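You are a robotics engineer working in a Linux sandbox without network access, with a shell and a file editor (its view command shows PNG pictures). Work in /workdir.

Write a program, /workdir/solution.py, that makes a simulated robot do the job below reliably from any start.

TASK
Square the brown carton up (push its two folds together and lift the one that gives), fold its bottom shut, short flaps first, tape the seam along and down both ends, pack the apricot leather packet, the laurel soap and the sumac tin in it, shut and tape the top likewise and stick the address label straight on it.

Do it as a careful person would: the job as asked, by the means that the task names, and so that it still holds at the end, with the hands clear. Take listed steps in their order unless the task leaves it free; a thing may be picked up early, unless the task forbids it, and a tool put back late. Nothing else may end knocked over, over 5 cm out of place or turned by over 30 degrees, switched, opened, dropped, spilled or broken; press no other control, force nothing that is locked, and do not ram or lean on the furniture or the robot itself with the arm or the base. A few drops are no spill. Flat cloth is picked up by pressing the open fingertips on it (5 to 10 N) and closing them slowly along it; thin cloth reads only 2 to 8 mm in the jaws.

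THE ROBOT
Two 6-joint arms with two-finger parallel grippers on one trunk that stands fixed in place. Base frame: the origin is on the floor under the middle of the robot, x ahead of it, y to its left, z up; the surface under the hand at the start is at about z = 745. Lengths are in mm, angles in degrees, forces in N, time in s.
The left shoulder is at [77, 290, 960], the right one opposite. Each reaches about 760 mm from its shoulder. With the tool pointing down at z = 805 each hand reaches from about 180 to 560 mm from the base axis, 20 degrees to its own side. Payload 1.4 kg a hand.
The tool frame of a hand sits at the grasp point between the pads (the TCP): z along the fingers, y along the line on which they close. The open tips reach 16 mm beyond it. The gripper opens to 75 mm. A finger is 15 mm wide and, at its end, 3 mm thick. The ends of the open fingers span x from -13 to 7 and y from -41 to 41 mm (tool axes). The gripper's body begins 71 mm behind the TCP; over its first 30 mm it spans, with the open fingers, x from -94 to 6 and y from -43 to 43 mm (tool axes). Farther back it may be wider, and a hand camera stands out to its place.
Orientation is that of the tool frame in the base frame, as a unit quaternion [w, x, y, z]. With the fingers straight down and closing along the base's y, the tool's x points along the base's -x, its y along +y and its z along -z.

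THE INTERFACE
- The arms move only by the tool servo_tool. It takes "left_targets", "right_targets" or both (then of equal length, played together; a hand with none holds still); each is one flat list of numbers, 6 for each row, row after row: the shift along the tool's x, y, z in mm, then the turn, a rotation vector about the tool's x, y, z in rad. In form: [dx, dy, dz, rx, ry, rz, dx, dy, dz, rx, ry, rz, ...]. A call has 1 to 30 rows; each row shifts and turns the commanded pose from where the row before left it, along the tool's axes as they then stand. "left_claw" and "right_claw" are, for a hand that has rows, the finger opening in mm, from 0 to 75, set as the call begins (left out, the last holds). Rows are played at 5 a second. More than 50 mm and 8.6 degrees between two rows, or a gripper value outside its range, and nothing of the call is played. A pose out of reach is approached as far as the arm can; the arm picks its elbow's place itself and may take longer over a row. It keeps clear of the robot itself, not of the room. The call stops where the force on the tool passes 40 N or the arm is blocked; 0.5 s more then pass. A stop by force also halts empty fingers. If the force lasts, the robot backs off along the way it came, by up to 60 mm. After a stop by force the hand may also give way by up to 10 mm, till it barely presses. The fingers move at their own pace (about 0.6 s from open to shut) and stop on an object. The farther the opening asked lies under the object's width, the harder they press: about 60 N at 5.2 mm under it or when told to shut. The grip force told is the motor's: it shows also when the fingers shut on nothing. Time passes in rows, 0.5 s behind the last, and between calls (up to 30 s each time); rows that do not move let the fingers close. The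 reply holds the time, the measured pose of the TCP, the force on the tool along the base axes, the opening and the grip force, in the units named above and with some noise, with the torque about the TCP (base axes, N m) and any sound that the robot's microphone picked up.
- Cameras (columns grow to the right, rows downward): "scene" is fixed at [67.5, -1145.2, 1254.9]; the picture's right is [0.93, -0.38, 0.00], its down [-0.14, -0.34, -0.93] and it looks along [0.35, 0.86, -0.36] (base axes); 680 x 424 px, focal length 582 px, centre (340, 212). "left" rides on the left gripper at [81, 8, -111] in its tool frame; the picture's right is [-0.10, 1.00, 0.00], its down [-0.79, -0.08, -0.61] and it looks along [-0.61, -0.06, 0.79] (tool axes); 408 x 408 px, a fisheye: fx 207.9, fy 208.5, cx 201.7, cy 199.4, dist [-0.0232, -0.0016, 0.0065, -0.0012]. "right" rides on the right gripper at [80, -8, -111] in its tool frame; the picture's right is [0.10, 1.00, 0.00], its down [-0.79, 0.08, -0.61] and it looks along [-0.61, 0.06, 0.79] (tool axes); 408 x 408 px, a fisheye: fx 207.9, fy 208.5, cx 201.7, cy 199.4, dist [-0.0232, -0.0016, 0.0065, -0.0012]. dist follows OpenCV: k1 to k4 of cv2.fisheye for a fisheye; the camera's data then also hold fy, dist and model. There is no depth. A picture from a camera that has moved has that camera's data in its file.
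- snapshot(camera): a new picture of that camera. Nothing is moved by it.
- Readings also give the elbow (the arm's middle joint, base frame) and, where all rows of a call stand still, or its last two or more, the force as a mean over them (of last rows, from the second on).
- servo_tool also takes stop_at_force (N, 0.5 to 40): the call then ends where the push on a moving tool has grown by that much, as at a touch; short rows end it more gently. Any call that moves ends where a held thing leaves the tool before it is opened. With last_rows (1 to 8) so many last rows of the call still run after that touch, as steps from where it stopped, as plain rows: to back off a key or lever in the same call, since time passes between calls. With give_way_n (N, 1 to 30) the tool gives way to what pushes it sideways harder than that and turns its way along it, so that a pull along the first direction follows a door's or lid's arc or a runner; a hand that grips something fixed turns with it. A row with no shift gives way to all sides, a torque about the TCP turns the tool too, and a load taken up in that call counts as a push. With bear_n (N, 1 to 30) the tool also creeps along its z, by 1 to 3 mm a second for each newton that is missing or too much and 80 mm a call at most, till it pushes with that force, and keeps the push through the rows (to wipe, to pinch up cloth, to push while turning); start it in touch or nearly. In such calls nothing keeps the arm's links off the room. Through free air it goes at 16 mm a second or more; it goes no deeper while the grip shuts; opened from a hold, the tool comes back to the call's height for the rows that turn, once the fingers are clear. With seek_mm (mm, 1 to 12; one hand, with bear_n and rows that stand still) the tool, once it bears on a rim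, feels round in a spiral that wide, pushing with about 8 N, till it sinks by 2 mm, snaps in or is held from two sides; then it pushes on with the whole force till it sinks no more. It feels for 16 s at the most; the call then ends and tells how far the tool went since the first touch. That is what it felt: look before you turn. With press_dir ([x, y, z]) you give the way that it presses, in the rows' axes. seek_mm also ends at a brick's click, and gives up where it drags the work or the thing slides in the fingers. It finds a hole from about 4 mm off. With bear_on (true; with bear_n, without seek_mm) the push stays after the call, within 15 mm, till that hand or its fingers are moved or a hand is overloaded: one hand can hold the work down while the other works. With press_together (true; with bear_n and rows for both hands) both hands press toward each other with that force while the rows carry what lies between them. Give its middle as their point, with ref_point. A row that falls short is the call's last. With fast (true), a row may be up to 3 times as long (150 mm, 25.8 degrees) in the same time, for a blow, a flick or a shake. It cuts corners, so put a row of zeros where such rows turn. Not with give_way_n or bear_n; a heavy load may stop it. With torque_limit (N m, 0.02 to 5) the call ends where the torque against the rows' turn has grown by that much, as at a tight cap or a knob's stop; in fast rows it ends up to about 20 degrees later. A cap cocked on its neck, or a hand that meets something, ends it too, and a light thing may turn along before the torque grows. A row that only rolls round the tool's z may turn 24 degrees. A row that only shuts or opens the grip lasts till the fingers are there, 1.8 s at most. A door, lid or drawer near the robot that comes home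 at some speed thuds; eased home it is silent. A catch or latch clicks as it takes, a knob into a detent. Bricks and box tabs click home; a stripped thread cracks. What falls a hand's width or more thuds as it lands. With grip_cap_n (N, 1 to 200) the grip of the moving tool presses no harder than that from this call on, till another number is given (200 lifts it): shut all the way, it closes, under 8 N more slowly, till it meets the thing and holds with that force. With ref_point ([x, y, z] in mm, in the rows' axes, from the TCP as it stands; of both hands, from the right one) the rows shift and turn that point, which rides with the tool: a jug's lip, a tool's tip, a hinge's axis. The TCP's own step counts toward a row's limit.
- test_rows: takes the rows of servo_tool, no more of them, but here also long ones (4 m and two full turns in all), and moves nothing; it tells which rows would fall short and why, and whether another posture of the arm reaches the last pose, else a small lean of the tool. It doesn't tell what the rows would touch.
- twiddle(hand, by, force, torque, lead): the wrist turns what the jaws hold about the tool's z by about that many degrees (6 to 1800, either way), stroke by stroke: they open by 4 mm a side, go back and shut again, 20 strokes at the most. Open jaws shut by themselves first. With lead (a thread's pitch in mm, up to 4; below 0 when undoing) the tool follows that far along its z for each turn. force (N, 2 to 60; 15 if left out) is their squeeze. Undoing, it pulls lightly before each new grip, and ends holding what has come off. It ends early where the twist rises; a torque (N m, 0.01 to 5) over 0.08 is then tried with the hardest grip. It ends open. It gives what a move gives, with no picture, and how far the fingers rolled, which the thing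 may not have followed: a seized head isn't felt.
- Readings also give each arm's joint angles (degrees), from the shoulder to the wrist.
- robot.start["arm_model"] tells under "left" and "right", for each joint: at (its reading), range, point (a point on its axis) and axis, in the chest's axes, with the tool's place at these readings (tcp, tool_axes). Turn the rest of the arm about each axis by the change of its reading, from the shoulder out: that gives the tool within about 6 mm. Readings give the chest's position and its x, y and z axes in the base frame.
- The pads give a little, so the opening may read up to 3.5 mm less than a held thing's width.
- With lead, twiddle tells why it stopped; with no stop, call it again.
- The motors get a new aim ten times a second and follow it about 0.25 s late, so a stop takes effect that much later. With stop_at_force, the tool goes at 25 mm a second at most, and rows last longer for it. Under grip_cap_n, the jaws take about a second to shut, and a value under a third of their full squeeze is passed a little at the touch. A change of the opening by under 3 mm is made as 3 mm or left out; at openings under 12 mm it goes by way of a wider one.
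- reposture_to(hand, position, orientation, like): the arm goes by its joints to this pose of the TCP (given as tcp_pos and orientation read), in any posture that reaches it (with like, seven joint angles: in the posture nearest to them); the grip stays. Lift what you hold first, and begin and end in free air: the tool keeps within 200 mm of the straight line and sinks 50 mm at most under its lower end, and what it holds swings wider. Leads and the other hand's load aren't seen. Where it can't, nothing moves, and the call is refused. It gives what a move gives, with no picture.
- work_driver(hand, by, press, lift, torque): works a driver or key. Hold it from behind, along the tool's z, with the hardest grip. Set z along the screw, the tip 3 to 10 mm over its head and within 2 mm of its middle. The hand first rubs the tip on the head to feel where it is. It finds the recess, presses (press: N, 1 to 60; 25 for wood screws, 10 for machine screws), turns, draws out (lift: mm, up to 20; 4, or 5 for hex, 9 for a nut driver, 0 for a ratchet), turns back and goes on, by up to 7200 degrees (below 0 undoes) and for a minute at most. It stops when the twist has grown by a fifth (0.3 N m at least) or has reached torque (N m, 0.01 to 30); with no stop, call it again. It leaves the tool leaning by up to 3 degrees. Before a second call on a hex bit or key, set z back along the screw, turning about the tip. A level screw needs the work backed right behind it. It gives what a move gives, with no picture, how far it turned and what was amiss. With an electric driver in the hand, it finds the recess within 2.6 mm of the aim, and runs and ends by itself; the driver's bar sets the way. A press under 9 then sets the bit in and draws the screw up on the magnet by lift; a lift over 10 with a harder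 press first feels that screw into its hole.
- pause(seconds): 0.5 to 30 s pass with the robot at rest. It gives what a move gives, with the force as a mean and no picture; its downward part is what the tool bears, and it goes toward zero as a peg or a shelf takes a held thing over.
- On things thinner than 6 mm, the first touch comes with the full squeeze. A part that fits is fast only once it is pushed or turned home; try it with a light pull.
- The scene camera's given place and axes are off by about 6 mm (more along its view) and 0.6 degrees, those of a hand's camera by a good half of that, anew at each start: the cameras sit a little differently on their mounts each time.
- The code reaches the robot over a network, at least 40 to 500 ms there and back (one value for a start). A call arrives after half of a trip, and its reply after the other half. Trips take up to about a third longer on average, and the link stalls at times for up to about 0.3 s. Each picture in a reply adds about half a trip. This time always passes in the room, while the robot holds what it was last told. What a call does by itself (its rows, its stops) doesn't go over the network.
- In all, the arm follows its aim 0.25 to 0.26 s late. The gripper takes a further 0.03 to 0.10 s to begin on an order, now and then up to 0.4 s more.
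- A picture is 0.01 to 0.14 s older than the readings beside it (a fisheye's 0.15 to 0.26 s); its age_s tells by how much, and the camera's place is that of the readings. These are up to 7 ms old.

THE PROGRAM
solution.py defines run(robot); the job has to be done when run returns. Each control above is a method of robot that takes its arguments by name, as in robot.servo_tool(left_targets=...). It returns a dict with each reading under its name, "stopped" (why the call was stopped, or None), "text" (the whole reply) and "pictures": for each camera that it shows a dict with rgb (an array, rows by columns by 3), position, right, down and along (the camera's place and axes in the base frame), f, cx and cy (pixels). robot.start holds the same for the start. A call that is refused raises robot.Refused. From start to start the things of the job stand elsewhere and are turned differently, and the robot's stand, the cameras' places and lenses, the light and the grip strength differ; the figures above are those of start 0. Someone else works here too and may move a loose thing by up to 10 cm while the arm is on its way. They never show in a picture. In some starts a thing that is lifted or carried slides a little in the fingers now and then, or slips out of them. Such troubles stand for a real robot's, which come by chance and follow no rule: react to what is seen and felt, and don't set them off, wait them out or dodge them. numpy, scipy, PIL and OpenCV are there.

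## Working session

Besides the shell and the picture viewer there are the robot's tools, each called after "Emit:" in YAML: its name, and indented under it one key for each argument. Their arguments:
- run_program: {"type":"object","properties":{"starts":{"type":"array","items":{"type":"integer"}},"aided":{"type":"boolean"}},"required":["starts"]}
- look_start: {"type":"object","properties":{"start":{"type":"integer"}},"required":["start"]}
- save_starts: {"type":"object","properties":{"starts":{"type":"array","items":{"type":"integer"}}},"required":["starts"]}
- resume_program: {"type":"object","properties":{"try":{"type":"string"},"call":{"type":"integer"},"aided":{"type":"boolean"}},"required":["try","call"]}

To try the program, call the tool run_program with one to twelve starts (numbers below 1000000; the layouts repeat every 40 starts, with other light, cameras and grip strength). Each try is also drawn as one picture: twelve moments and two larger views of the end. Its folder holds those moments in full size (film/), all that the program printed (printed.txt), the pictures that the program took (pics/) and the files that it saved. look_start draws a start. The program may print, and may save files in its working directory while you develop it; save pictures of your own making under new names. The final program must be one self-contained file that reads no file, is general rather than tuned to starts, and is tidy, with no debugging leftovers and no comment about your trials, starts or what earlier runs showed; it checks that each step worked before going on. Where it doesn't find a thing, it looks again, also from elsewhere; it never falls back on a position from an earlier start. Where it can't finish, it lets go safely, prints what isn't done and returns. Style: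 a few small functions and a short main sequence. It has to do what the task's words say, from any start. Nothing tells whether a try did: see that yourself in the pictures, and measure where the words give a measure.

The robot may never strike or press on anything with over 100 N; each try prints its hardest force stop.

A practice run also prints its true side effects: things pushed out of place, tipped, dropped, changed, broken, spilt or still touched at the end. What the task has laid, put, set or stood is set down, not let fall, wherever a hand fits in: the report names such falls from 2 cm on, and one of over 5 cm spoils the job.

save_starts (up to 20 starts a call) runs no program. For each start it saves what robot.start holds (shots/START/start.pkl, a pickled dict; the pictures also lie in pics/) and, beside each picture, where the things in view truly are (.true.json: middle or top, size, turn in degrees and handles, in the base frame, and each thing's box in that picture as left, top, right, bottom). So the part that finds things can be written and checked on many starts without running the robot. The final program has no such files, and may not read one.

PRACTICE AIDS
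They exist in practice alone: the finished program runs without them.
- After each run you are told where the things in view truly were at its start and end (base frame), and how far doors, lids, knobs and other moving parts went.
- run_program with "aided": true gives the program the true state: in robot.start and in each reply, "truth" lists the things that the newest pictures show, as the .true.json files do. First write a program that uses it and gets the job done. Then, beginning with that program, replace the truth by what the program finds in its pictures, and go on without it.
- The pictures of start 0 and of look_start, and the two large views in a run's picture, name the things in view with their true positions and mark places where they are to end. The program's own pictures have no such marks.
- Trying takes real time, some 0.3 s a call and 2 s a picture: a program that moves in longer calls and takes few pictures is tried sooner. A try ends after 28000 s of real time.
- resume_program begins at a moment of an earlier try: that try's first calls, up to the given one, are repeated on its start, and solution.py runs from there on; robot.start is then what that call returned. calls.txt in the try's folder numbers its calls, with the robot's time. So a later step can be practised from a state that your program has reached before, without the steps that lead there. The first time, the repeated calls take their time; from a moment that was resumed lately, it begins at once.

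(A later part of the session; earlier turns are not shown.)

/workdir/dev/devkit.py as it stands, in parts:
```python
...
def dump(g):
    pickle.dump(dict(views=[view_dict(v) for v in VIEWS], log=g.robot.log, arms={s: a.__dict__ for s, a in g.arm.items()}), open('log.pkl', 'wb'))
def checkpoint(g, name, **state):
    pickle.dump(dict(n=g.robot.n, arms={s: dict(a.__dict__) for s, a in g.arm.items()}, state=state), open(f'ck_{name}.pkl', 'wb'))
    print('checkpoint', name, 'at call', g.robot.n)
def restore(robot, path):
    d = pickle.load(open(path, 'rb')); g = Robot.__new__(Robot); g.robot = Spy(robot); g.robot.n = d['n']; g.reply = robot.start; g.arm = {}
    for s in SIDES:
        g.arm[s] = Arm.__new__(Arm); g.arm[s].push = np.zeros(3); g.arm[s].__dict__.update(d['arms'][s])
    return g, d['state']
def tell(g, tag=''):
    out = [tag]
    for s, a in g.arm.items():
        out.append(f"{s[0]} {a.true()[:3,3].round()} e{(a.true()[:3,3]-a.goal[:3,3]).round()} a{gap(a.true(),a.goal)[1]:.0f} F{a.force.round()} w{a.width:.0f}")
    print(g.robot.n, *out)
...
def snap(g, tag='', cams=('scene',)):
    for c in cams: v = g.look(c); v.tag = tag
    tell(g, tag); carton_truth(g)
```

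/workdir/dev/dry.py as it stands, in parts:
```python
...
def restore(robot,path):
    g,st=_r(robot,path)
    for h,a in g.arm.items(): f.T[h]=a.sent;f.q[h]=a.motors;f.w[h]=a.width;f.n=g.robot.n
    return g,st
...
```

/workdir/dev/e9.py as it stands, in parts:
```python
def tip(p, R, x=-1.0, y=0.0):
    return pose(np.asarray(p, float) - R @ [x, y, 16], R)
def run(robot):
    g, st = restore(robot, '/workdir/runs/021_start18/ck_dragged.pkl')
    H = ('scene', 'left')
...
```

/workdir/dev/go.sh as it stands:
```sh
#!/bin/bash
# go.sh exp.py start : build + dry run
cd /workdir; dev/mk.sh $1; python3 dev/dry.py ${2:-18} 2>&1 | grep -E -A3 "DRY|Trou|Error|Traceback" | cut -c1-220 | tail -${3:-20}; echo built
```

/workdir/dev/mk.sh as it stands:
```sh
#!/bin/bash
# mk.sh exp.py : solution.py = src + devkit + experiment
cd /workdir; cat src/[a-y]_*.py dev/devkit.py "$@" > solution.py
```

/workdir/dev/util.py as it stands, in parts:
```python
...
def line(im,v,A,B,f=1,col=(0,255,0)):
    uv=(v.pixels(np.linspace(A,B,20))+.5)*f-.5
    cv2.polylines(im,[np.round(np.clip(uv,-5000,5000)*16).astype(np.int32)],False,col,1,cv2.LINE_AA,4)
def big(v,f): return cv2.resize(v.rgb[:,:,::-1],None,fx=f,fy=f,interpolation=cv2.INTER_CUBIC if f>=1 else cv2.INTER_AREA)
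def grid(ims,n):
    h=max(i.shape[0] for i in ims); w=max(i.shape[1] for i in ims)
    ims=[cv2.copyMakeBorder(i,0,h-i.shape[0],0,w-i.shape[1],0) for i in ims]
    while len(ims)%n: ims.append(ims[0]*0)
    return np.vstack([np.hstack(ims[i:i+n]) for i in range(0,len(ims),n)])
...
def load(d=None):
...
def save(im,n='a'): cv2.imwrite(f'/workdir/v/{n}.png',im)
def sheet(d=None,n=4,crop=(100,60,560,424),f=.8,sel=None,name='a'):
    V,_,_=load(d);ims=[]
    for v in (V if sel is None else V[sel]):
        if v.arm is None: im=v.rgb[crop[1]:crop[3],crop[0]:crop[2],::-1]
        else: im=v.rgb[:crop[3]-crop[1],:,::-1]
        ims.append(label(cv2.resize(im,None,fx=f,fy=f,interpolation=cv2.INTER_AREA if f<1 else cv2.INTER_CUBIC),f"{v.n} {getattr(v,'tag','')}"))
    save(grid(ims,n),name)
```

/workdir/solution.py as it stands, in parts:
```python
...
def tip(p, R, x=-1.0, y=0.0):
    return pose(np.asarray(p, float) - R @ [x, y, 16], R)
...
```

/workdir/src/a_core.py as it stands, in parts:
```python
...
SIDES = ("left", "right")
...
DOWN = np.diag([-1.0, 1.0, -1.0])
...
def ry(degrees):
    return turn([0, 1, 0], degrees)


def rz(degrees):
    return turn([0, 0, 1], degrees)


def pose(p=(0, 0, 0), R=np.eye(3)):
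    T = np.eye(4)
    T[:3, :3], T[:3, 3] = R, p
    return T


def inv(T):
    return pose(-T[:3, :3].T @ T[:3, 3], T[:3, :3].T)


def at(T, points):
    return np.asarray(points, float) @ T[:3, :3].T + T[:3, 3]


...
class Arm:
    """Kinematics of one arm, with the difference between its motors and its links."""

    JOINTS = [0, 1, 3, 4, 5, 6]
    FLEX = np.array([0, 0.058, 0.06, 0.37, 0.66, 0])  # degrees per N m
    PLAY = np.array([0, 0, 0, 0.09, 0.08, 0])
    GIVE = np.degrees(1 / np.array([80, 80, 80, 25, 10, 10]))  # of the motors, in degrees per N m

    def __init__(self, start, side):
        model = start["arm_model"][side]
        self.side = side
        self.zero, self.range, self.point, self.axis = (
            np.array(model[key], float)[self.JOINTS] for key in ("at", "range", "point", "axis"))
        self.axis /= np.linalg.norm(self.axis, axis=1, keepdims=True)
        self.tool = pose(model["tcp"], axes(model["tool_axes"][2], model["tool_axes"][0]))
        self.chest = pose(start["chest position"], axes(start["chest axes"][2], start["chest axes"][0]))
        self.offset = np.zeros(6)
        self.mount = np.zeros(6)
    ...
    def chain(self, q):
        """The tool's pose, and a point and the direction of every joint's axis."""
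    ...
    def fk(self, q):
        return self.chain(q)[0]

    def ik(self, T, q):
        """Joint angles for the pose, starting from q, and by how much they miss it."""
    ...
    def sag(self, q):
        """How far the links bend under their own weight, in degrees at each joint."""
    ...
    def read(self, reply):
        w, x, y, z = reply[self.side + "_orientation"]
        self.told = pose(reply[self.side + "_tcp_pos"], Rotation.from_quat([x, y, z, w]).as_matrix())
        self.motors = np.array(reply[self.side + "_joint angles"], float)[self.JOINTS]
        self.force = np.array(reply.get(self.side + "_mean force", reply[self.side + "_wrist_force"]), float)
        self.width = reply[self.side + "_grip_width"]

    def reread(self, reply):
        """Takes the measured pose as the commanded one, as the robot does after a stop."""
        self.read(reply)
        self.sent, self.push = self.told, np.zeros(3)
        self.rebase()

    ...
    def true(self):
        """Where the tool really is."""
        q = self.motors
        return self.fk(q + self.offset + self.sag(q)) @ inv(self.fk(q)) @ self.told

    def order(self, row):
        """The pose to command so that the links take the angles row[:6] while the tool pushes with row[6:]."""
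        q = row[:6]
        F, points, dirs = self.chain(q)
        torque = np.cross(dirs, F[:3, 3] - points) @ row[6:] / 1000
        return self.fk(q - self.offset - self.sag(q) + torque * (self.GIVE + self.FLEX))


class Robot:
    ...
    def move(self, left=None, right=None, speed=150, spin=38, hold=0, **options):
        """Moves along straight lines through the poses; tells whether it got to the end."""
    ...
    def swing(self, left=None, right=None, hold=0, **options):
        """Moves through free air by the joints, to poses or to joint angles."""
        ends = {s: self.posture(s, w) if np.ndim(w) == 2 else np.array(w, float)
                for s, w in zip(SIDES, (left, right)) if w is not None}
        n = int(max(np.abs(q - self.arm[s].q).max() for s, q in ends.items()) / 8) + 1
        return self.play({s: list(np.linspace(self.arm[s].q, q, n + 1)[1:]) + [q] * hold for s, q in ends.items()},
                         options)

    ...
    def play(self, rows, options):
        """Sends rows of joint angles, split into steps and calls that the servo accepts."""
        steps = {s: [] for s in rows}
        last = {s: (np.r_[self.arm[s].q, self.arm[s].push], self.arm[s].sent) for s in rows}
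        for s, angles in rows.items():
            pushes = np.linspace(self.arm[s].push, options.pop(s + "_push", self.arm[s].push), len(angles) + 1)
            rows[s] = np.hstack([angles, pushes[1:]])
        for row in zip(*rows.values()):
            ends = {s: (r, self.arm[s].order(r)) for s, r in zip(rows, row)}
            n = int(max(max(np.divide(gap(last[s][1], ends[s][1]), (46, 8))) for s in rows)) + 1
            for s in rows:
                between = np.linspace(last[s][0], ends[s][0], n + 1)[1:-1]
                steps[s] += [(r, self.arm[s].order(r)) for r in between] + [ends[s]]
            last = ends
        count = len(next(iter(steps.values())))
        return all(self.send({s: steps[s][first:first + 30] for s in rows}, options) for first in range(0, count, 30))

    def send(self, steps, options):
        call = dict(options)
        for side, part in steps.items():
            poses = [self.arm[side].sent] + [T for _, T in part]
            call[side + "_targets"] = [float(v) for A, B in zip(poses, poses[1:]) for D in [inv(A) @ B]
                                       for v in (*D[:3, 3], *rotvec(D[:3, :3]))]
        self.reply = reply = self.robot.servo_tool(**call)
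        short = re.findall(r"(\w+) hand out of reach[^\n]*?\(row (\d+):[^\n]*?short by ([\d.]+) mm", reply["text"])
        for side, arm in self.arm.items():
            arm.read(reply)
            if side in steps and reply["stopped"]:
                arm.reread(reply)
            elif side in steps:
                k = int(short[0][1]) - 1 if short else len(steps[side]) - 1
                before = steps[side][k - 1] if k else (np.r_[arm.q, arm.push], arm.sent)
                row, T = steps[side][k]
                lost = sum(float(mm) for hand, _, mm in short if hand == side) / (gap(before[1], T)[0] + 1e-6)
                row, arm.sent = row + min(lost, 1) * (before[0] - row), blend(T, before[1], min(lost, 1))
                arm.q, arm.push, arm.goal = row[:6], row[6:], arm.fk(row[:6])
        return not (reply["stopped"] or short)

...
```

Emit:
resume_program:
  try: "023_start14"
  call: 25
  aided: true

```text
start 14: the program ran to its end; ended at 67 s after 20 calls; force stops 1, the hardest at 40 N; side effects: none; picture: runs/024_start14/film.png
truly, at the start (base frame, mm): apricot leather packet middle [402.0, 390.0, 760.0], turned -170.0 degrees; brown carton inside top [446.0, -24.0, 823.0], turned -90.0 degrees; laurel soap middle [360.0, -362.0, 766.0], turned -90.0 degrees; sumac tin middle [460.0, -366.0, 763.0], turned -94.0 degrees; address label middle [427.0, 255.0, 825.0], turned -170.0 degrees; brown carton back bottom flap middle [402.0, -174.0, 756.0], turned to 0.0 degrees (shut 90.0, open 0.0); brown carton right bottom flap middle [406.0, -209.0, 749.0], turned to -0.0 degrees (shut 90.0, open 0.0); brown carton left bottom flap middle [406.0, 11.0, 753.0], turned to 0.0 degrees (shut 90.0, open 0.0); label feeder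 middle [433.0, 222.0, 787.0], turned -170.0 degrees; brown carton front bottom flap middle [402.0, -24.0, 747.0], turned to 0.0 degrees (shut 90.0, open 0.0); brown carton back wall middle [496.0, -173.0, 756.0], turned to 178.0 degrees (shut 90.0, open 0.0); brown carton right wall middle [496.0, -209.0, 749.0], turned to 2.0 degrees (shut 90.0, open 0.0); brown carton left wall middle [495.0, 12.0, 753.0], turned to 2.0 degrees (shut 90.0, open 0.0); label tray middle [420.0, 297.0, 751.0], turned -170.0 degrees; brown carton back top flap middle [590.0, -173.0, 756.0], turned to 0.0 degrees (shut 90.0, open 0.0); brown carton right top flap middle [586.0, -208.0, 749.0], turned to -0.0 degrees (shut 90.0, open 0.0)
truly, at the end (base frame, mm): apricot leather packet middle [402.0, 390.0, 760.0], turned -170.0 degrees; brown carton inside top [502.0, 14.0, 823.0], turned -88.0 degrees; laurel soap middle [360.0, -362.0, 766.0], turned -90.0 degrees; sumac tin middle [460.0, -366.0, 763.0], turned -94.0 degrees; address label middle [427.0, 255.0, 825.0], turned -170.0 degrees; brown carton left bottom flap middle [460.0, 48.0, 753.0], turned to 0.0 degrees (shut 90.0, open 0.0); brown carton front bottom flap middle [457.0, 13.0, 747.0], turned to 0.2 degrees (shut 90.0, open 0.0); brown carton back bottom flap middle [462.0, -137.0, 757.0], turned to -1.1 degrees (shut 90.0, open 0.0); brown carton left wall middle [550.0, 51.0, 753.0], turned to 2.0 degrees (shut 90.0, open 0.0); brown carton right bottom flap middle [467.0, -172.0, 749.0], turned to 0.0 degrees (shut 90.0, open 0.0); brown carton back wall middle [556.0, -134.0, 756.0], turned to 178.0 degrees (shut 90.0, open 0.0); brown carton left top flap middle [640.0, 54.0, 753.0], turned to -0.1 degrees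 (shut 90.0, open 0.0); brown carton right wall middle [557.0, -169.0, 749.0], turned to 2.0 degrees (shut 90.0, open 0.0); label feeder middle [433.0, 222.0, 787.0], turned -170.0 degrees; brown carton back top flap middle [650.0, -131.0, 757.0], turned to -1.4 degrees (shut 90.0, open 0.0); brown carton right top flap middle [647.0, -166.0, 749.0], turned to 0.1 degrees (shut 90.0, open 0.0)
truly, parts that move: brown carton back bottom flap turns from 90 (shut) to 0 (open) degrees: 0 at the start, -5 to 0 on the way, -1.1 at the end; brown carton right bottom flap turns from 90 (shut) to 0 (open) degrees: -0 at the start, -0 to -0 on the way, 0 at the end; brown carton left bottom flap turns from 90 (shut) to 0 (open) degrees: 0 at the start, 0 to 0 on the way, 0 at the end; brown carton front bottom flap turns from 90 (shut) to 0 (open) degrees: 0 at the start, 0 to 0.3 on the way, 0.2 at the end; brown carton back wall turns from 90 (shut) to 0 (open) degrees: 178 at the start, 177.8 to 178 on the way, 178 at the end; brown carton right wall turns from 90 (shut) to 0 (open) degrees: 2 at the start, 2 to 2.2 on the way, 2 at the end; brown carton left wall turns from 90 (shut) to 0 (open) degrees: 2 at the start, 2 to 2.2 on the way, 2 at the end; brown carton back top flap turns from 90 (shut) to 0 (open) degrees: 0 at the start, -1.4 to 0 on the way, -1.4 at the end
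29 down l [473.  32. 764.] e[-16.  11.  -3.] a4 F[-3.  3. 15.] w0 r [ 330. -160.  755.] e[-10.  -3.  -1.] a1 F[-10.  -1.  17.] w0
     B178 Bb0 Bt0 Fb0 L2 Lb0 Lt0 R2 Rb-0 Rt-0
checkpoint down at call 29
  call 30 STOP stopped in row 4 (right hand): the force on the tool passed its limit at 40 N (the readings are from after the stop); the commanded pose is now the measured one
32 in l [475.  33. 768.] e[-15.  11.   1.] a5 F[ 2. -0. -1.] w0 r [ 339. -157.  762.] e[0. 0. 0.] a0 F[-0.  0.  1.] w0
     B178 Bb-1 Bt0 Fb0 L2 Lb0 Lt0 R2 Rb-0 Rt0
35 up l [475.  33. 768.] e[-15.  11.   1.] a4 F[0. 0. 1.] w0 r [ 368. -163.  766.] e[ 5. -6. -0.] a2 F[-1. -1. -2.] w0
     B178 Bb-2 Bt0 Fb0 L2 Lb0 Lt-0 R2 Rb-0 Rt0
38 up l [476.  32. 768.] e[-14.  11.   1.] a4 F[1. 0. 3.] w0 r [ 372. -163.  775.] e[ 2. -6. -3.] a2 F[-2. -3.  1.] w0
     B178 Bb-5 Bt0 Fb0 L2 Lb0 Lt-0 R2 Rb-0 Rt0
41 up l [479.  36. 768.] e[-11.  14.   1.] a4 F[1. 0. 1.] w0 r [ 391. -144.  769.] e[ -4. -17.  -9.] a4 F[-5. -4.  4.] w0
     B178 Bb-2 Bt-1 Fb0 L2 Lb0 Lt-0 R2 Rb-0 Rt0
45 pinned l [478.  35. 768.] e[-12.  13.   1.] a4 F[-0.  0.  0.] w0 r [ 395. -111.  753.] e[-5. -4. -6.] a1 F[-2.  0. 10.] w0
     B178 Bb-1 Bt-1 Fb0 L2 Lb0 Lt-0 R2 Rb0 Rt0
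checkpoint pinned at call 45
```

```bash
cd /workdir/dev; python3 -c "
from util import *
sheet(n=4,f=.9,crop=(150,100,560,424))
"
```

```text
(no output)
```

View /workdir/v/a.png

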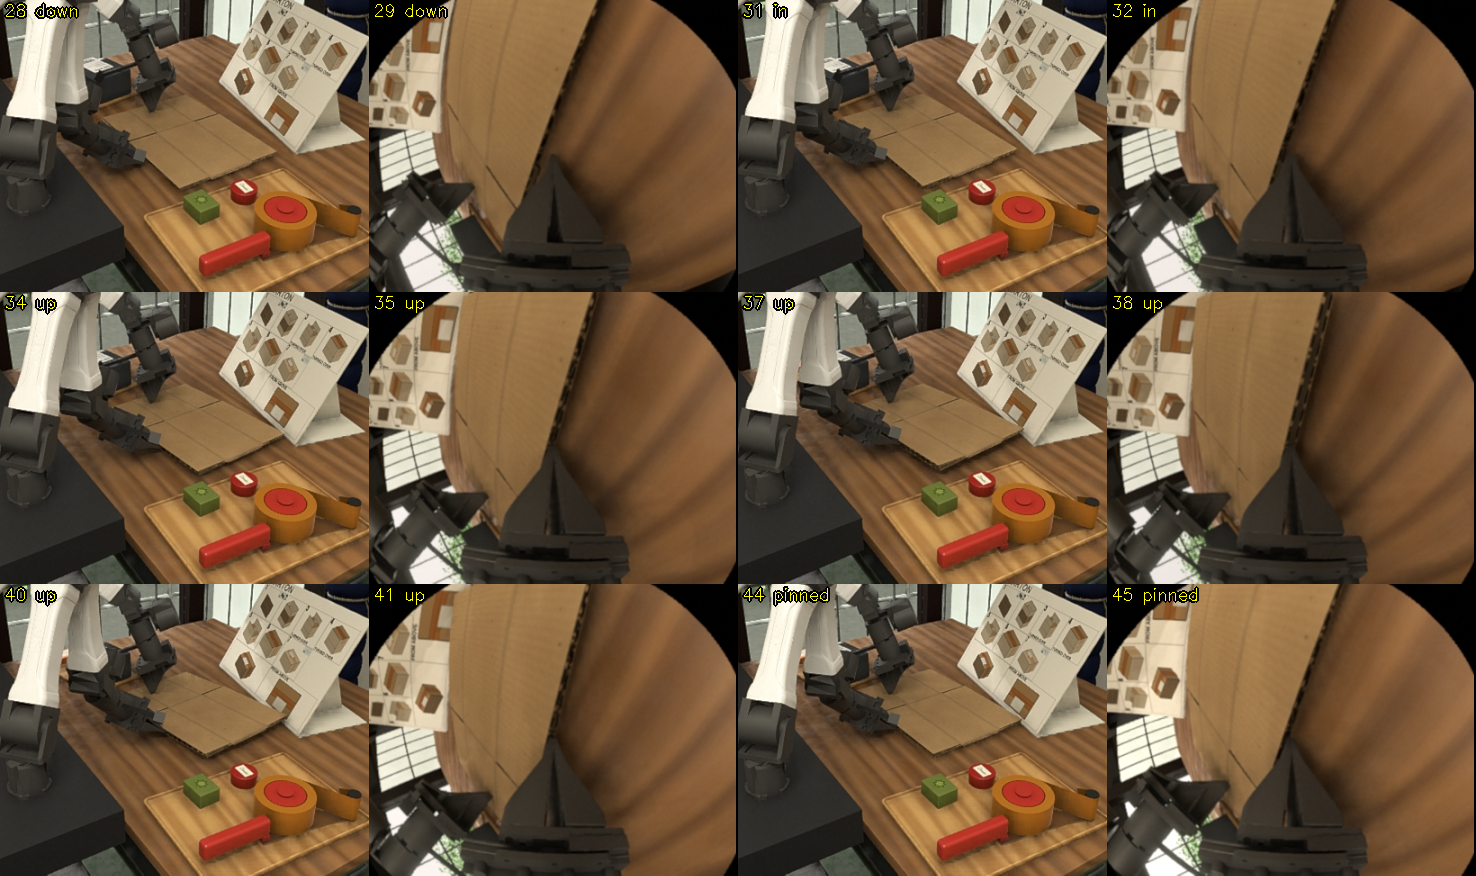

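```bash
cd /workdir/dev; cat > fr.py <<'E'
from util import *
np.set_printoptions(precision=2)
for r in ['023','008']:
    V,arms,log=load(r)
    for s in SIDES:
        a=arms[s]; prev=None; print(r,s)
        for n,name,rep in log:
            if name!='servo_tool' or 'sent' not in rep: continue
            a.read(rep); 
            T=a.fk(a.motors)@inv(a.told)@rep['sent'][s]
            off=a.offset; a.offset=off*0
            q,miss=a.ik(rep['sent'][s],a.motors+1); q0,_=a.ik(a.told,a.motors+1); a.offset=off
            if prev is not None: print(n,np.sign((q-prev).round(0)).astype(int),(q0-q), np.array(rep[s+'_wrist_force']))
            prev=q
E
python3 fr.py; python3 -c "
from util import *
V,a,log=load('024')
print(log[1][2]['text']); print(log[4][2]['text'])"
```

```text
023 left
4 [-1 -1  1 -1 -1 -1] [ 0.15  0.44 -0.43  0.53  0.38  0.37] [ 1.2 -1.   0.8]
7 [-1  1 -1  1  1 -1] [ 0.22 -0.63  0.61 -0.48 -0.04  0.6 ] [-1.3 -0.2 -0.9]
10 [ 1 -1  1 -1 -1  1] [ 0.3   0.74 -0.59  0.27  0.14  0.06] [ 0.1  0.3 -0.6]
13 [-1  1 -1  1  1  1] [ 0.2  -0.48  0.15 -0.1  -0.34 -0.13] [-1.3 -0.8 -0.5]
16 [ 1  1 -1  1  0  1] [ 0.05 -0.48  0.44 -0.46  0.07 -0.12] [1.2 0.2 0.6]
19 [ 1 -1  1 -1  1 -1] [-0.33  0.45 -0.53  0.57 -0.39  0.12] [ 1.9 -0.2  0.4]
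22 [ 1 -1  1 -1 -1 -1] [ 0.03  0.5  -0.3   0.27  0.56  0.45] [1.4 0.7 0. ]
023 right
4 [ 1  1 -1  1  0  1] [ 0.06 -0.47  0.55 -0.33 -0.   -0.13] [-3.3 -0.8 -0.5]
7 [ 1 -1  1 -1  1 -1] [-0.06  0.42 -0.14  0.24 -0.56  0.27] [ 0.7  0.2 -0.4]
10 [ 1 -1  1 -1 -1 -1] [ 0.05  0.38 -0.35  0.41  0.45  0.24] [6.3 1.6 1.6]
13 [ 1  1 -1  1 -1  1] [ 0.12 -0.29  0.31 -0.25  0.58  0.13] [-1.8 -1.1 -0.2]
16 [-1 -1  1 -1 -1 -1] [ 0.35  0.64 -0.49  0.24  0.39  0.47] [0.9 0.5 0.3]
19 [-1  1 -1  1  1 -1] [ 0.22 -0.25  0.17 -0.19 -0.3   0.25] [-1.5  0.  -0.1]
22 [ 1 -1  1 -1 -1  1] [ 0.22  0.72 -0.78  0.51  0.22  0.04] [ 2.5 -0.3  0.3]
008 left
008 right
time: 48.0
left_tcp_pos: [483.1, 40.1, 768.8]
left_orientation: [0.176, 0.312, 0.931, -0.068]
left_wrist_force: [-2.7, 3.0, 15.4]
left_torque: [0.09, 0.0, -0.01]
left_grip_width: 0.0
left_grasp_force: 35.0
left_joint angles: [31.0, 51.2, 0.0, 80.1, 27.1, 86.8, -5.4]
left_elbow: [254.1, 184.0, 1125.0]
right_tcp_pos: [335.8, -142.8, 762.3]
right_orientation: [-0.355, 0.711, -0.568, 0.217]
right_wrist_force: [-10.3, -1.0, 16.7]
right_torque: [-0.05, 0.15, 0.07]
right_grip_width: 0.0
right_grasp_force: 34.6
right_joint angles: [47.0, 34.0, 0.0, 161.2, -61.0, 110.1, -64.3]
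right_elbow: [173.8, -177.9, 1179.1]
left joints allow a turn about the tool's z of: [110.0, -120.0]
right joints allow a turn about the tool's z of: [190.0, -20.0]
chest position: [-0.6, 0.1, 959.8]
chest axes: [[1.0, 0.0, 0.0008], [0.0, 1.0, -0.0001], [-0.0008, 0.0001, 1.0]]
time: 50.8
left_tcp_pos: [484.4, 40.6, 773.6]
left_orientation: [0.176, 0.311, 0.931, -0.067]
left_wrist_force: [2.0, -0.3, -0.9]
left_torque: [0.03, 0.0, -0.04]
left_grip_width: 0.0
left_grasp_force: 35.1
left_joint angles: [30.9, 50.8, 0.0, 79.7, 27.9, 86.9, -5.5]
left_elbow: [252.9, 185.0, 1127.2]
right_tcp_pos: [345.1, -140.6, 769.5]
right_orientation: [-0.365, 0.706, -0.563, 0.227]
right_wrist_force: [-0.4, 0.3, 1.4]
right_torque: [0.0, -0.1, -0.07]
right_grip_width: 0.0
right_grasp_force: 0.1
right_joint angles: [46.3, 33.6, 0.0, 160.5, -61.9, 110.6, -65.7]
right_elbow: [175.0, -180.0, 1180.0]
right joints allow a turn about the tool's z of: [190.0, -20.0]
chest position: [0.1, 0.0, 960.0]
chest axes: [[1.0, 0.0, 0.0], [0.0, 1.0, 0.0], [0.0, 0.0, 1.0]]
stops so far: 1, the hardest at 40 N
stopped in row 4 (right hand): the force on the tool passed its limit at 40 N (the readings are from after the stop); the commanded pose is now the measured one
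```

```bash
cd /workdir; cat > dev/e13.py <<'E'
def run(robot):
    g, st = restore(robot, '/workdir/runs/023_start14/ck_survey.pkl')
    np.set_printoptions(precision=2)
    try:
        for ql, qr in (([10, 30, 85, 55, 90, 0], [10, 35, 110, 0, 90, 0]), ([-10, 45, 70, 20, 90, 70], [-20, 5, 110, 60, 70, -70])):
            g.swing(left=ql, right=qr, hold=2)
            for d in (2, 2, -2, -2, .4, .4, .4, .4, .4, .4, 0, 8, -8):
                g.play({s: list(np.linspace(a.q, a.q + d, 4)[1:]) for s, a in g.arm.items()}, {})
                out = []
                for s, a in g.arm.items():
                    out.append(a.motors + a.offset + a.sag(a.motors) - a.q)
                print(d, *out)
    finally: dump(g)
E
dev/go.sh dev/e13.py 14
```

```text
DRY: call 38 table right body [ 367. -171.  755.]
8 [ 0.   -0.    0.    0.    0.02  0.  ] [0.   0.01 0.01 0.04 0.02 0.  ]
-8 [ 0.   -0.    0.    0.01  0.04  0.  ] [0.   0.01 0.01 0.04 0.03 0.  ]
2 [ 0.   -0.    0.    0.01  0.03  0.  ] [-0.    0.    0.01  0.04  0.01 -0.  ]
built
```

Emit:
resume_program:
  try: "023_start14"
  call: 25
  aided: true

```text
start 14: the program ran to its end; ended at 92 s after 28 calls; force stops 0; side effects: none; picture: runs/025_start14/film.png
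truly, at the start (base frame, mm): apricot leather packet middle [402.0, 390.0, 760.0], turned -170.0 degrees; brown carton inside top [446.0, -24.0, 823.0], turned -90.0 degrees; laurel soap middle [360.0, -362.0, 766.0], turned -90.0 degrees; sumac tin middle [460.0, -366.0, 763.0], turned -94.0 degrees; address label middle [427.0, 255.0, 825.0], turned -170.0 degrees; brown carton back bottom flap middle [402.0, -174.0, 756.0], turned to 0.0 degrees (shut 90.0, open 0.0); brown carton right bottom flap middle [406.0, -209.0, 749.0], turned to -0.0 degrees (shut 90.0, open 0.0); brown carton left bottom flap middle [406.0, 11.0, 753.0], turned to 0.0 degrees (shut 90.0, open 0.0); label feeder middle [433.0, 222.0, 787.0], turned -170.0 degrees; brown carton front bottom flap middle [402.0, -24.0, 747.0], turned to 0.0 degrees (shut 90.0, open 0.0); brown carton back wall middle [496.0, -173.0, 756.0], turned to 178.0 degrees (shut 90.0, open 0.0); brown carton right wall middle [496.0, -209.0, 749.0], turned to 2.0 degrees (shut 90.0, open 0.0); brown carton left wall middle [495.0, 12.0, 753.0], turned to 2.0 degrees (shut 90.0, open 0.0); label tray middle [420.0, 297.0, 751.0], turned -170.0 degrees; brown carton back top flap middle [590.0, -173.0, 756.0], turned to 0.0 degrees (shut 90.0, open 0.0); brown carton right top flap middle [586.0, -208.0, 749.0], turned to -0.0 degrees (shut 90.0, open 0.0)
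truly, at the end (base frame, mm): brown carton middle [502.0, -32.0, 747.0], turned -96.0 degrees; apricot leather packet middle [402.0, 390.0, 760.0], turned -170.0 degrees; brown carton inside top [452.0, -27.0, 823.0], turned -96.0 degrees; laurel soap middle [360.0, -362.0, 766.0], turned -90.0 degrees; sumac tin middle [460.0, -366.0, 763.0], turned -94.0 degrees; address label middle [427.0, 255.0, 825.0], turned -170.0 degrees; tape gun tray middle [420.0, -449.0, 751.0], turned -94.0 degrees; red tape gun middle [416.0, -493.0, 779.0], turned -4.0 degrees; brown carton right bottom flap middle [394.0, -207.0, 749.0], turned to 0.0 degrees (shut 90.0, open 0.0); brown carton back bottom flap middle [393.0, -172.0, 756.0], turned to 0.0 degrees (shut 90.0, open 0.0); brown carton right wall middle [483.0, -216.0, 749.0], turned to 2.0 degrees (shut 90.0, open 0.0); label tray middle [419.0, 297.0, 751.0], turned -170.0 degrees; label feeder middle [433.0, 222.0, 787.0], turned -170.0 degrees; brown carton back wall middle [487.0, -181.0, 756.0], turned to 178.0 degrees (shut 90.0, open 0.0); balcony door left sash middle [589.0, 541.0, 1107.0], slid to 0.0 (shut 0.0, open 600.0); brown carton right top flap middle [573.0, -225.0, 749.0], turned to 0.0 degrees (shut 90.0, open 0.0)
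truly, parts that move: brown carton back bottom flap turns from 90 (shut) to 0 (open) degrees: 0 at the start, 0 to 0 on the way, 0 at the end; brown carton right bottom flap turns from 90 (shut) to 0 (open) degrees: -0 at the start, -0 to -0 on the way, 0 at the end; brown carton left bottom flap turns from 90 (shut) to 0 (open) degrees: 0 at the start, 0 to 0 on the way, 0 at the end; brown carton front bottom flap turns from 90 (shut) to 0 (open) degrees: 0 at the start, 0 to 0 on the way, -0 at the end; brown carton back wall turns from 90 (shut) to 0 (open) degrees: 178 at the start, 178 to 178 on the way, 178 at the end; brown carton right wall turns from 90 (shut) to 0 (open) degrees: 2 at the start, 2 to 2 on the way, 2 at the end; brown carton left wall turns from 90 (shut) to 0 (open) degrees: 2 at the start, 2 to 2 on the way, 2 at the end; brown carton back top flap turns from 90 (shut) to 0 (open) degrees: 0 at the start, 0 to 0 on the way, 0 at the end
2 [ 0.03 -0.31 -0.19 -0.07 -0.13 -0.16] [-0.02 -0.55 -0.52 -0.47 -0.01  0.11]
2 [-0.07 -0.41  0.19 -0.14  0.03 -0.06] [-1.02 -2.55 -2.13 -2.67  0.46 -0.09]
-2 [0.13 0.29 0.2  0.31 0.36 0.44] [ 0.18 -0.85 -0.03 -1.06  0.88  0.31]
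-2 [0.13 0.09 0.82 0.07 0.29 0.04] [ 0.38  0.26  0.39 -0.04  0.61  0.31]
0.4 [ 0.03 -0.31  0.52 -0.53 -0.01 -0.06] [ 0.08 -0.04 -0.01 -0.24  0.11 -0.09]
0.4 [-0.07 -0.61  0.32 -0.44 -0.02 -0.06] [ 0.08 -0.44  0.08 -0.44 -0.19  0.11]
0.4 [ 0.03 -0.61  0.21 -0.35  0.07 -0.16] [-0.02 -0.35  0.18 -0.26  0.1   0.01]
0.4 [-0.27 -0.21  0.11  0.03 -0.03  0.04] [-0.02 -0.55  0.18 -0.26 -0.1  -0.19]
0.4 [-0.17 -0.31 -0.09 -0.27 -0.23 -0.36] [-0.22 -0.85 -0.22 -0.56  0.19  0.01]
0.4 [ 0.03 -0.31  0.   -0.29 -0.04  0.04] [-0.32 -1.15 -0.53 -0.97  0.48 -0.09]
0 [ 0.03 -0.21  0.   -0.29 -0.04  0.04] [-0.32 -1.15 -0.53 -0.97  0.38 -0.09]
8 [-0.77 -4.51 -4.23 -3.56  1.73 -0.16] [ -1.92  -8.96  -5.04 -11.58   7.44  -0.09]
-8 [ 0.23 -0.01  0.8  -0.2   0.45  0.44] [ 0.08 -1.85  0.37 -1.27  0.88  0.21]
2 [-0.27 -0.67  0.56 -0.36 -0.43 -0.26] [ 0.18 -0.35 -0.2  -0.15 -0.11  0.11]
2 [-0.17 -0.67  0.35 -0.4  -0.16 -0.16] [-0.02 -0.65 -0.02 -0.02 -0.42  0.01]
-2 [0.13 0.44 0.65 0.32 0.26 0.44] [0.68 0.15 0.19 0.53 0.49 0.51]
-2 [ 0.23  0.34  0.57 -0.13  0.38  0.14] [0.38 0.14 0.31 0.09 0.5  0.41]
0.4 [-0.27 -0.06  0.87 -0.63 -0.12 -0.26] [ 0.18 -0.36  0.11 -0.21  0.1   0.21]
0.4 [-0.07 -0.36  0.16 -0.34 -0.03 -0.16] [ 0.08 -0.66  0.01 -0.02 -0.1   0.11]
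0.4 [-0.07 -0.46  0.06 -0.34 -0.03 -0.16] [ 0.18 -0.46  0.    0.07 -0.4   0.01]
0.4 [-0.07 -0.56  0.16 -0.15 -0.03  0.04] [ 0.08 -0.25  0.1   0.15 -0.3  -0.09]
0.4 [-0.07 -0.57  0.66 -0.46  0.16  0.04] [ 0.18 -0.25  0.2  -0.26 -0.21 -0.09]
0.4 [ 0.03 -0.66  0.16 -0.27  0.15  0.14] [ 0.08 -0.35  0.09 -0.17 -0.21  0.11]
0 [ 0.03 -0.66  0.16 -0.27  0.06  0.14] [ 0.08 -0.35  0.09 -0.17 -0.21  0.11]
8 [-0.67 -2.88 -0.79 -2.33  1.14 -0.36] [ 0.08 -0.46 -0.08  0.01 -0.37  0.21]
-8 [-0.07  0.34  0.35  0.22 -0.04  0.14] [0.28 0.25 0.19 0.52 0.19 0.11]
```

```bash
cd /workdir; python3 - <<'E'
import re
s=open('src/a_core.py').read()
s=s.replace('''in degrees per N m

    def __init__''','''in degrees per N m
    DRAG = np.array([0.12, 0.4, 0.25, 0.25, 0.25, 0.18])  # by how many degrees friction holds each joint back

    def __init__''')
s=s.replace('''        self.sent, self.push = self.told, np.zeros(3)
''','''        self.sent, self.push, self.sense = self.told, np.zeros(3), np.zeros(6)
''')
s=s.replace('''        """The pose to command so that the links take the angles row[:6] while the tool pushes with row[6:]."""
        q = row[:6]
        F, points, dirs = self.chain(q)
        torque = np.cross(dirs, F[:3, 3] - points) @ row[6:] / 1000
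        return self.fk(q - self.offset - self.sag(q) + torque * (self.GIVE + self.FLEX))
''','''        """The pose to command for a row: the links' angles, the tool's push and the way each joint is turning."""
        q, push, sense = np.split(row, [6, 9])
        F, points, dirs = self.chain(q)
        torque = np.cross(dirs, F[:3, 3] - points) @ push / 1000
        return self.fk(q - self.offset - self.sag(q) + torque * (self.GIVE + self.FLEX) + sense * self.DRAG)

    def row(self):
        return np.r_[self.q, self.push, self.sense]
''')
s=s.replace('''        last = {s: (np.r_[self.arm[s].q, self.arm[s].push], self.arm[s].sent) for s in rows}
        for s, angles in rows.items():
            pushes = np.linspace(self.arm[s].push, options.pop(s + "_push", self.arm[s].push), len(angles) + 1)
            rows[s] = np.hstack([angles, pushes[1:]])
''','''        last = {s: (self.arm[s].row(), self.arm[s].sent) for s in rows}
        for s, angles in rows.items():
            arm = self.arm[s]
            pushes = np.linspace(arm.push, options.pop(s + "_push", arm.push), len(angles) + 1)
            senses = [arm.sense]
            for step in np.diff([arm.q, *angles], axis=0):
                senses.append(np.clip(senses[-1] + step / 0.12, -1, 1))
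            rows[s] = np.hstack([angles, pushes[1:], senses[1:]])
''')
s=s.replace('''            if side in steps and reply["stopped"]:''','''            if reply["stopped"]:''')
s=s.replace('''(np.r_[arm.q, arm.push], arm.sent)''','''(arm.row(), arm.sent)''')
s=s.replace('''                arm.q, arm.push, arm.goal = row[:6], row[6:], arm.fk(row[:6])
''','''                arm.q, arm.push, arm.sense = np.split(row, [6, 9])
                arm.goal = arm.fk(arm.q)
''')
open('src/a_core.py','w').write(s)
s=open('dev/devkit.py').read()
s=s.replace("g.arm[s].push = np.zeros(3);","g.arm[s].push = np.zeros(3); g.arm[s].sense = np.zeros(6);")
s+='''def tip(p, R, x=-1.0, y=0.0):
    return pose(np.asarray(p, float) - R @ [x, y, 16], R)
def tip_at(g, s, x=-1.0, y=0.0): return at(g.arm[s].true(), [x, y, 16])
'''
open('dev/devkit.py','w').write(s)
E
cat > dev/e12.py <<'E'
def run(robot):
    g, st = restore(robot, '/workdir/runs/023_start14/ck_survey.pkl')
    H = ('scene', 'right')
    try:
        C = np.array([496, -23, 745.])
        P = lambda u, v, z: C + [v, -u, z]
        RP = rz(-35) @ ry(-25) @ DOWN
        RR = rz(10) @ ry(-50) @ rz(90) @ DOWN
        g.swing(left=tip(P(-20, -20, 80), RP), right=tip(P(125, -150, 80), RR), left_claw=0, right_claw=0)
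        g.move(left=tip(P(-20, -20, 25), RP), right=tip(P(125, -145, 20), RR)); tell(g)
        g.move(left=tip(P(-20, -20, 8), RP), right=tip(P(125, -145, 0), RR), speed=30); tell(g)
        g.move(left=tip(P(-20, -20, 8), RP), right=tip(P(125, -145, 0), RR), left_push=[0, 0, -12], right_push=[0, 0, -3], hold=2); snap(g, 'down', H)
        z0 = tip_at(g, 'right')[2] - 745; print('z0', z0)
        e = np.zeros(3)
        for v in (-143, -141, -136, -131):
            g.move(right=tip(P(125, v, z0 + 1.5) + e, RR), right_push=[0, 0, 0], speed=20)
            d = P(125, v, z0 + 1.5) - tip_at(g, 'right'); print(v, d); e[2] += .7 * d[2]
        snap(g, 'near', H)
        checkpoint(g, 'near', C=C, z0=z0)
        g.move(right=tip(P(125, -126, z0 + 1) + e, RR), right_push=[4, 0, 0], speed=10); snap(g, 'in', H)
        g.move(right=tip(P(125, -122, z0 + 10), RR), right_push=[4, 0, 1], speed=10); snap(g, 'up', H)
        g.move(right=tip(P(125, -115, z0 + 22), RR), right_push=[3, 0, 2], speed=20); snap(g, 'up', H)
        g.move(right=tip(P(100, -90, z0 + 22), RR), right_push=[3, 0, 1], speed=30); snap(g, 'up', H)
        g.move(right=[tip(P(80, -85, z0 + 15), RR), tip(P(80, -85, z0 + 3), RR)], right_push=[0, 0, 0], speed=30)
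        g.move(right=tip(P(80, -85, z0 + 3), RR), right_push=[0, 0, -6], hold=3); snap(g, 'pinned', H)
        checkpoint(g, 'pinned', C=C, z0=z0)
    finally: dump(g)
E
dev/go.sh dev/e12.py 14
```

```text
28  l [467.   1. 763.] e[-2. -0. -4.] a1 F[ 0. -0. -0.] w0 r [ 340. -150.  754.] e[ 1.  1. -1.] a0 F[-0. -1.  1.] w0
DRY: call 29 body right j4 [ 175. -165.  916.] [ 344. -134.  758.]
31 down l [433.  26. 713.] e[-37.  25. -54.] a9 F[ 0. -0. -0.] w0 r [ 334. -152.  746.] e[-5. -1. -9.] a2 F[-0. -1.  1.] w0
    
z0 -9.965506863309088
DRY: call 30 body right j4 [ 175. -166.  913.] [ 342. -134.  752.]
-143 [-0.7 -0.6  1.3]
DRY: call 31 body right j4 [ 179. -164.  911.] [ 351. -132.  756.]
-141 [-1.8 -1.8 -2.5]
DRY: call 32 body right j4 [ 181. -164.  908.] [ 352. -134.  752.]
-136 [-0.7 -0.5  2.2]
DRY: call 33 body right j4 [ 185. -164.  910.] [ 359. -132.  756.]
-131 [-1.9 -1.8 -2.4]
37 near l [433.  26. 713.] e[-37.  25. -54.] a9 F[ 0. -0. -0.] w0 r [ 355. -149.  749.] e[2. 2. 2.] a0 F[-0. -1.  1.] w0
    
--
DRY: call 34 body right j4 [ 190. -163.  908.] [ 365. -133.  755.]
40 in l [433.  26. 713.] e[-37.  25. -54.] a9 F[ 0. -0. -0.] w0 r [ 369. -147.  753.] e[11.  4.  8.] a3 F[-0. -1.  1.] w0
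    
43 up l [433.  26. 713.] e[-37.  25. -54.] a9 F[ 0. -0. -0.] w0 r [ 375. -147.  769.] e[13.  4. 14.] a3 F[-0. -1.  1.] w0
built
```

```bash
cd /workdir; sed -i 's/rz(10) @ ry(-50)/rz(15) @ ry(-48)/' dev/e12.py; dev/mk.sh dev/e12.py
```

```text
(no output)
```

Emit:
resume_program:
  try: "023_start14"
  call: 25
  aided: true

```text
start 14: the program ran to its end; ended at 75 s after 28 calls; force stops 0; side effects: parcel left is still touched; parcel back bottom is still touched; picture: runs/026_start14/film.png
truly, at the start (base frame, mm): apricot leather packet middle [402.0, 390.0, 760.0], turned -170.0 degrees; brown carton inside top [446.0, -24.0, 823.0], turned -90.0 degrees; laurel soap middle [360.0, -362.0, 766.0], turned -90.0 degrees; sumac tin middle [460.0, -366.0, 763.0], turned -94.0 degrees; address label middle [427.0, 255.0, 825.0], turned -170.0 degrees; brown carton back bottom flap middle [402.0, -174.0, 756.0], turned to 0.0 degrees (shut 90.0, open 0.0); brown carton right bottom flap middle [406.0, -209.0, 749.0], turned to -0.0 degrees (shut 90.0, open 0.0); brown carton left bottom flap middle [406.0, 11.0, 753.0], turned to 0.0 degrees (shut 90.0, open 0.0); label feeder middle [433.0, 222.0, 787.0], turned -170.0 degrees; brown carton front bottom flap middle [402.0, -24.0, 747.0], turned to 0.0 degrees (shut 90.0, open 0.0); brown carton back wall middle [496.0, -173.0, 756.0], turned to 178.0 degrees (shut 90.0, open 0.0); brown carton right wall middle [496.0, -209.0, 749.0], turned to 2.0 degrees (shut 90.0, open 0.0); brown carton left wall middle [495.0, 12.0, 753.0], turned to 2.0 degrees (shut 90.0, open 0.0); label tray middle [420.0, 297.0, 751.0], turned -170.0 degrees; brown carton back top flap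 middle [590.0, -173.0, 756.0], turned to 0.0 degrees (shut 90.0, open 0.0); brown carton right top flap middle [586.0, -208.0, 749.0], turned to -0.0 degrees (shut 90.0, open 0.0)
truly, at the end (base frame, mm): brown carton middle [498.0, -23.0, 747.0], turned -90.0 degrees; apricot leather packet middle [402.0, 390.0, 760.0], turned -170.0 degrees; brown carton inside top [448.0, -23.0, 823.0], turned -90.0 degrees; laurel soap middle [360.0, -362.0, 766.0], turned -90.0 degrees; sumac tin middle [460.0, -366.0, 763.0], turned -94.0 degrees; address label middle [427.0, 255.0, 825.0], turned -170.0 degrees; brown carton left wall middle [497.0, 12.0, 753.0], turned to 2.0 degrees (shut 90.0, open 0.0); brown carton left bottom flap middle [408.0, 12.0, 753.0], turned to 0.0 degrees (shut 90.0, open 0.0); brown carton front bottom flap middle [404.0, -23.0, 747.0], turned to 0.0 degrees (shut 90.0, open 0.0); brown carton back bottom flap middle [404.0, -173.0, 756.0], turned to 0.5 degrees (shut 90.0, open 0.0); brown carton left top flap middle [587.0, 12.0, 753.0], turned to 0.0 degrees (shut 90.0, open 0.0); brown carton right bottom flap middle [408.0, -208.0, 749.0], turned to -0.1 degrees (shut 90.0, open 0.0); brown carton back wall middle [498.0, -173.0, 756.0], turned to 178.0 degrees (shut 90.0, open 0.0); brown carton front top flap middle [591.0, -23.0, 747.0], turned to 0.0 degrees (shut 90.0, open 0.0); brown carton right wall middle [498.0, -208.0, 749.0], turned to 2.0 degrees (shut 90.0, open 0.0); brown carton back top flap middle [592.0, -173.0, 756.0], turned to 0.0 degrees (shut 90.0, open 0.0)
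truly, parts that move: brown carton back bottom flap turns from 90 (shut) to 0 (open) degrees: 0 at the start, 0 to 0.5 on the way, 0.5 at the end; brown carton right bottom flap turns from 90 (shut) to 0 (open) degrees: -0 at the start, -0.1 to -0 on the way, -0.1 at the end; brown carton left bottom flap turns from 90 (shut) to 0 (open) degrees: 0 at the start, 0 to 0 on the way, 0 at the end; brown carton front bottom flap turns from 90 (shut) to 0 (open) degrees: 0 at the start, 0 to 0 on the way, 0 at the end; brown carton back wall turns from 90 (shut) to 0 (open) degrees: 178 at the start, 178 to 178 on the way, 178 at the end; brown carton right wall turns from 90 (shut) to 0 (open) degrees: 2 at the start, 2 to 2 on the way, 2 at the end; brown carton left wall turns from 90 (shut) to 0 (open) degrees: 2 at the start, 2 to 2 on the way, 2 at the end; brown carton back top flap turns from 90 (shut) to 0 (open) degrees: 0 at the start, 0 to 0 on the way, 0 at the end
27  l [470.   1. 782.] e[ 0. -0. -2.] a0 F[-6.  4.  1.] w0 r [ 341. -151.  774.] e[ 1.  1. -2.] a0 F[0. 0. 4.] w0
28  l [469.   0. 767.] e[-1. -1. -0.] a0 F[-3.  3.  3.] w0 r [ 348. -147.  766.] e[ 8.  5. 10.] a3 F[-2.  1.  8.] w0
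31 down l [468.   2. 764.] e[-2.  0. -3.] a0 F[ 2. -1. 16.] w0 r [ 348. -146.  765.] e[8. 6. 9.] a3 F[-2. -0.  7.] w0
     B178 Bb0 Bt0 C[497 -23 747]y-90t0 Fb0 Ft0 L2 Lb0 Lt0 R2 Rb-0
z0 9.771278187074472
-143 [-0.1  1.  -1.4]
-141 [-0.6 -1.6 -0.6]
-136 [-0.3 -1.  -0.6]
-131 [-2.  -2.1  0. ]
37 near l [468.   2. 765.] e[-1.  0. -3.] a0 F[ 0.  0. 14.] w0 r [ 356. -150.  767.] e[2. 2. 2.] a1 F[-3. -2.  4.] w0
     B178 Bb0 Bt0 C[497 -23 747]y-90t0 Fb0 Ft0 L2 Lb0 Lt0 R2 Rb-0
checkpoint near at call 37
40 in l [468.   1. 765.] e[-1.  0. -3.] a0 F[ 2. -2. 15.] w0 r [ 369. -149.  771.] e[10.  3.  6.] a2 F[ 0. -0. -2.] w0
     B178 Bb0 Bt0 C[497 -23 747]y-90t0 Fb0 Ft0 L2 Lb0 Lt0 R2 Rb-0
43 up l [468.   1. 765.] e[-1.  0. -3.] a0 F[ 0. -1. 14.] w0 r [ 376. -147.  788.] e[13.  5. 12.] a3 F[-2. -1. -1.] w0
     B178 Bb0 Bt0 C[497 -23 747]y-90t0 Fb0 Ft0 L2 Lb0 Lt0 R2 Rb-0
46 up l [468.   2. 765.] e[-1.  0. -3.] a0 F[ 1. -1. 15.] w0 r [ 384. -148.  803.] e[14.  4. 15.] a4 F[-1. -0. -2.] w0
     B178 Bb0 Bt0 C[497 -23 747]y-90t0 Fb0 Ft0 L2 Lt0 R2 Rb-0 Rt-0
49 up l [468.   1. 765.] e[-1. -0. -3.] a0 F[-0. -1. 15.] w0 r [ 406. -125.  799.] e[11.  2. 12.] a3 F[-1. -1. -0.] w0
     B178 Bb0 Bt0 C[498 -23 747]y-90t0 Fb0 Ft0 L2 Lb0 Lt0 R2 Rb-0
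53 pinned l [468.   1. 765.] e[-1. -0. -3.] a0 F[ 0. -1. 13.] w0 r [ 398. -104.  765.] e[-1.  3. -4.] a1 F[-0.  0.  6.] w0
     B178 Bb0 Bt0 C[498 -23 747]y-90t0 Fb0 Ft0 L2 Lb0 Lt0 R2 Rb-0
checkpoint pinned at call 53
```

```bash
cd /workdir/dev; python3 -c "
from util import *
sheet(n=6,f=.65,crop=(150,100,560,424))
"
```

```text
(no output)
```

View /workdir/v/a.png

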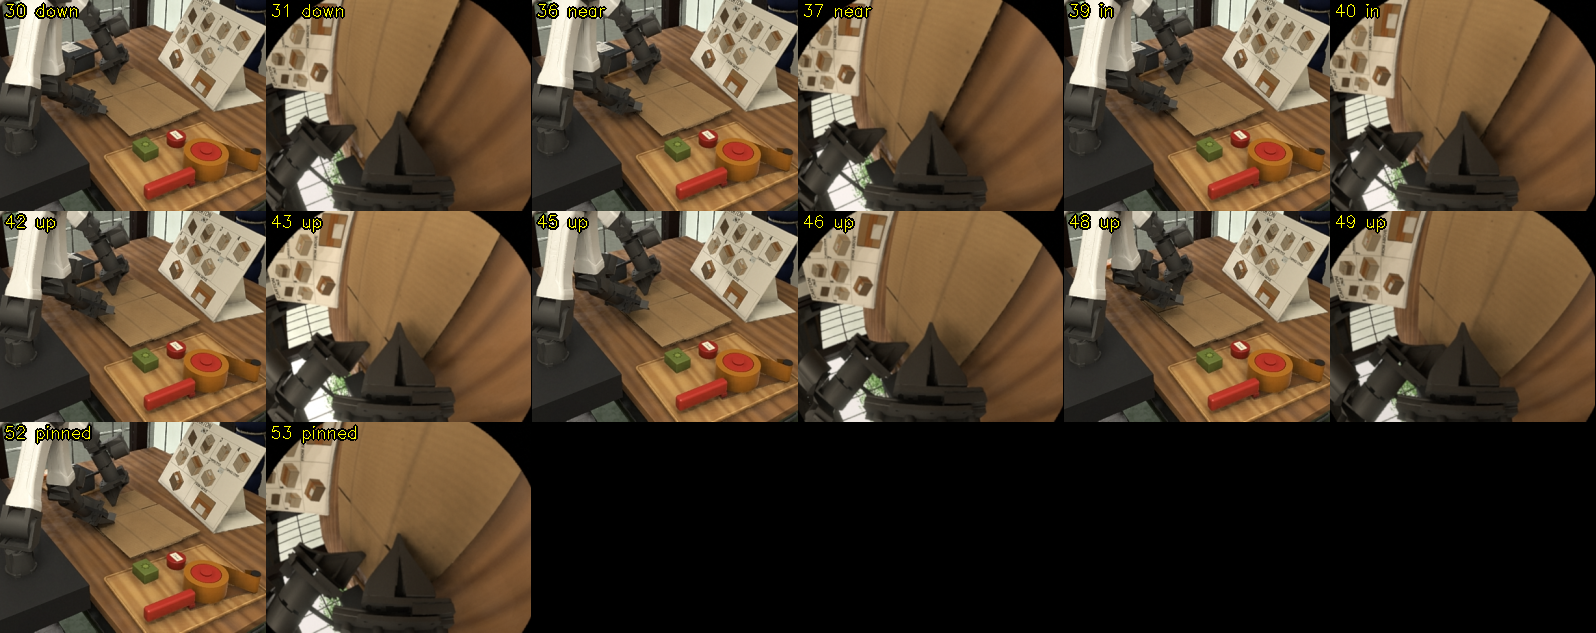

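```bash
cd /workdir/dev; cat > ov.py <<'E'
from util import *
def outline(im,v,C,f):
    P=lambda u,w,z: np.array(C,float)+[w,-u,z]
    for a,b in (((43,-131,12.4),(257,-131,12.4)),((257,-131,12.4),(257,131,12.4)),((43,-131,12.4),(43,-55,12.4)),((40,-55.5,12.4),(260,-55.5,12.4)),((40,55.5,12.4),(260,55.5,12.4)),((-107,-131,3.6),(107,-131,3.6))):
        line(im,v,P(*a),P(*b),f)
    for y in (-3,3): line(im,v,at(v.hand,[4,y,16]),at(v.hand,[-6,y,16]),f,(0,0,255)); line(im,v,at(v.hand,[5,y,16]),at(v.hand,[5,y,-20]),f,(0,0,255))
if __name__=='__main__':
    ims=[]
    for r,n in (('024',29),('026',31),('026',49)):
        V,arms,log=load(r); v=[v for v in V if v.n==n][0]; im=big(v,1.5); outline(im,v,(496,-23,745),1.5); ims.append(im[:560])
    save(grid(ims,3))
E
python3 ov.py
```

```text
(no output)
```

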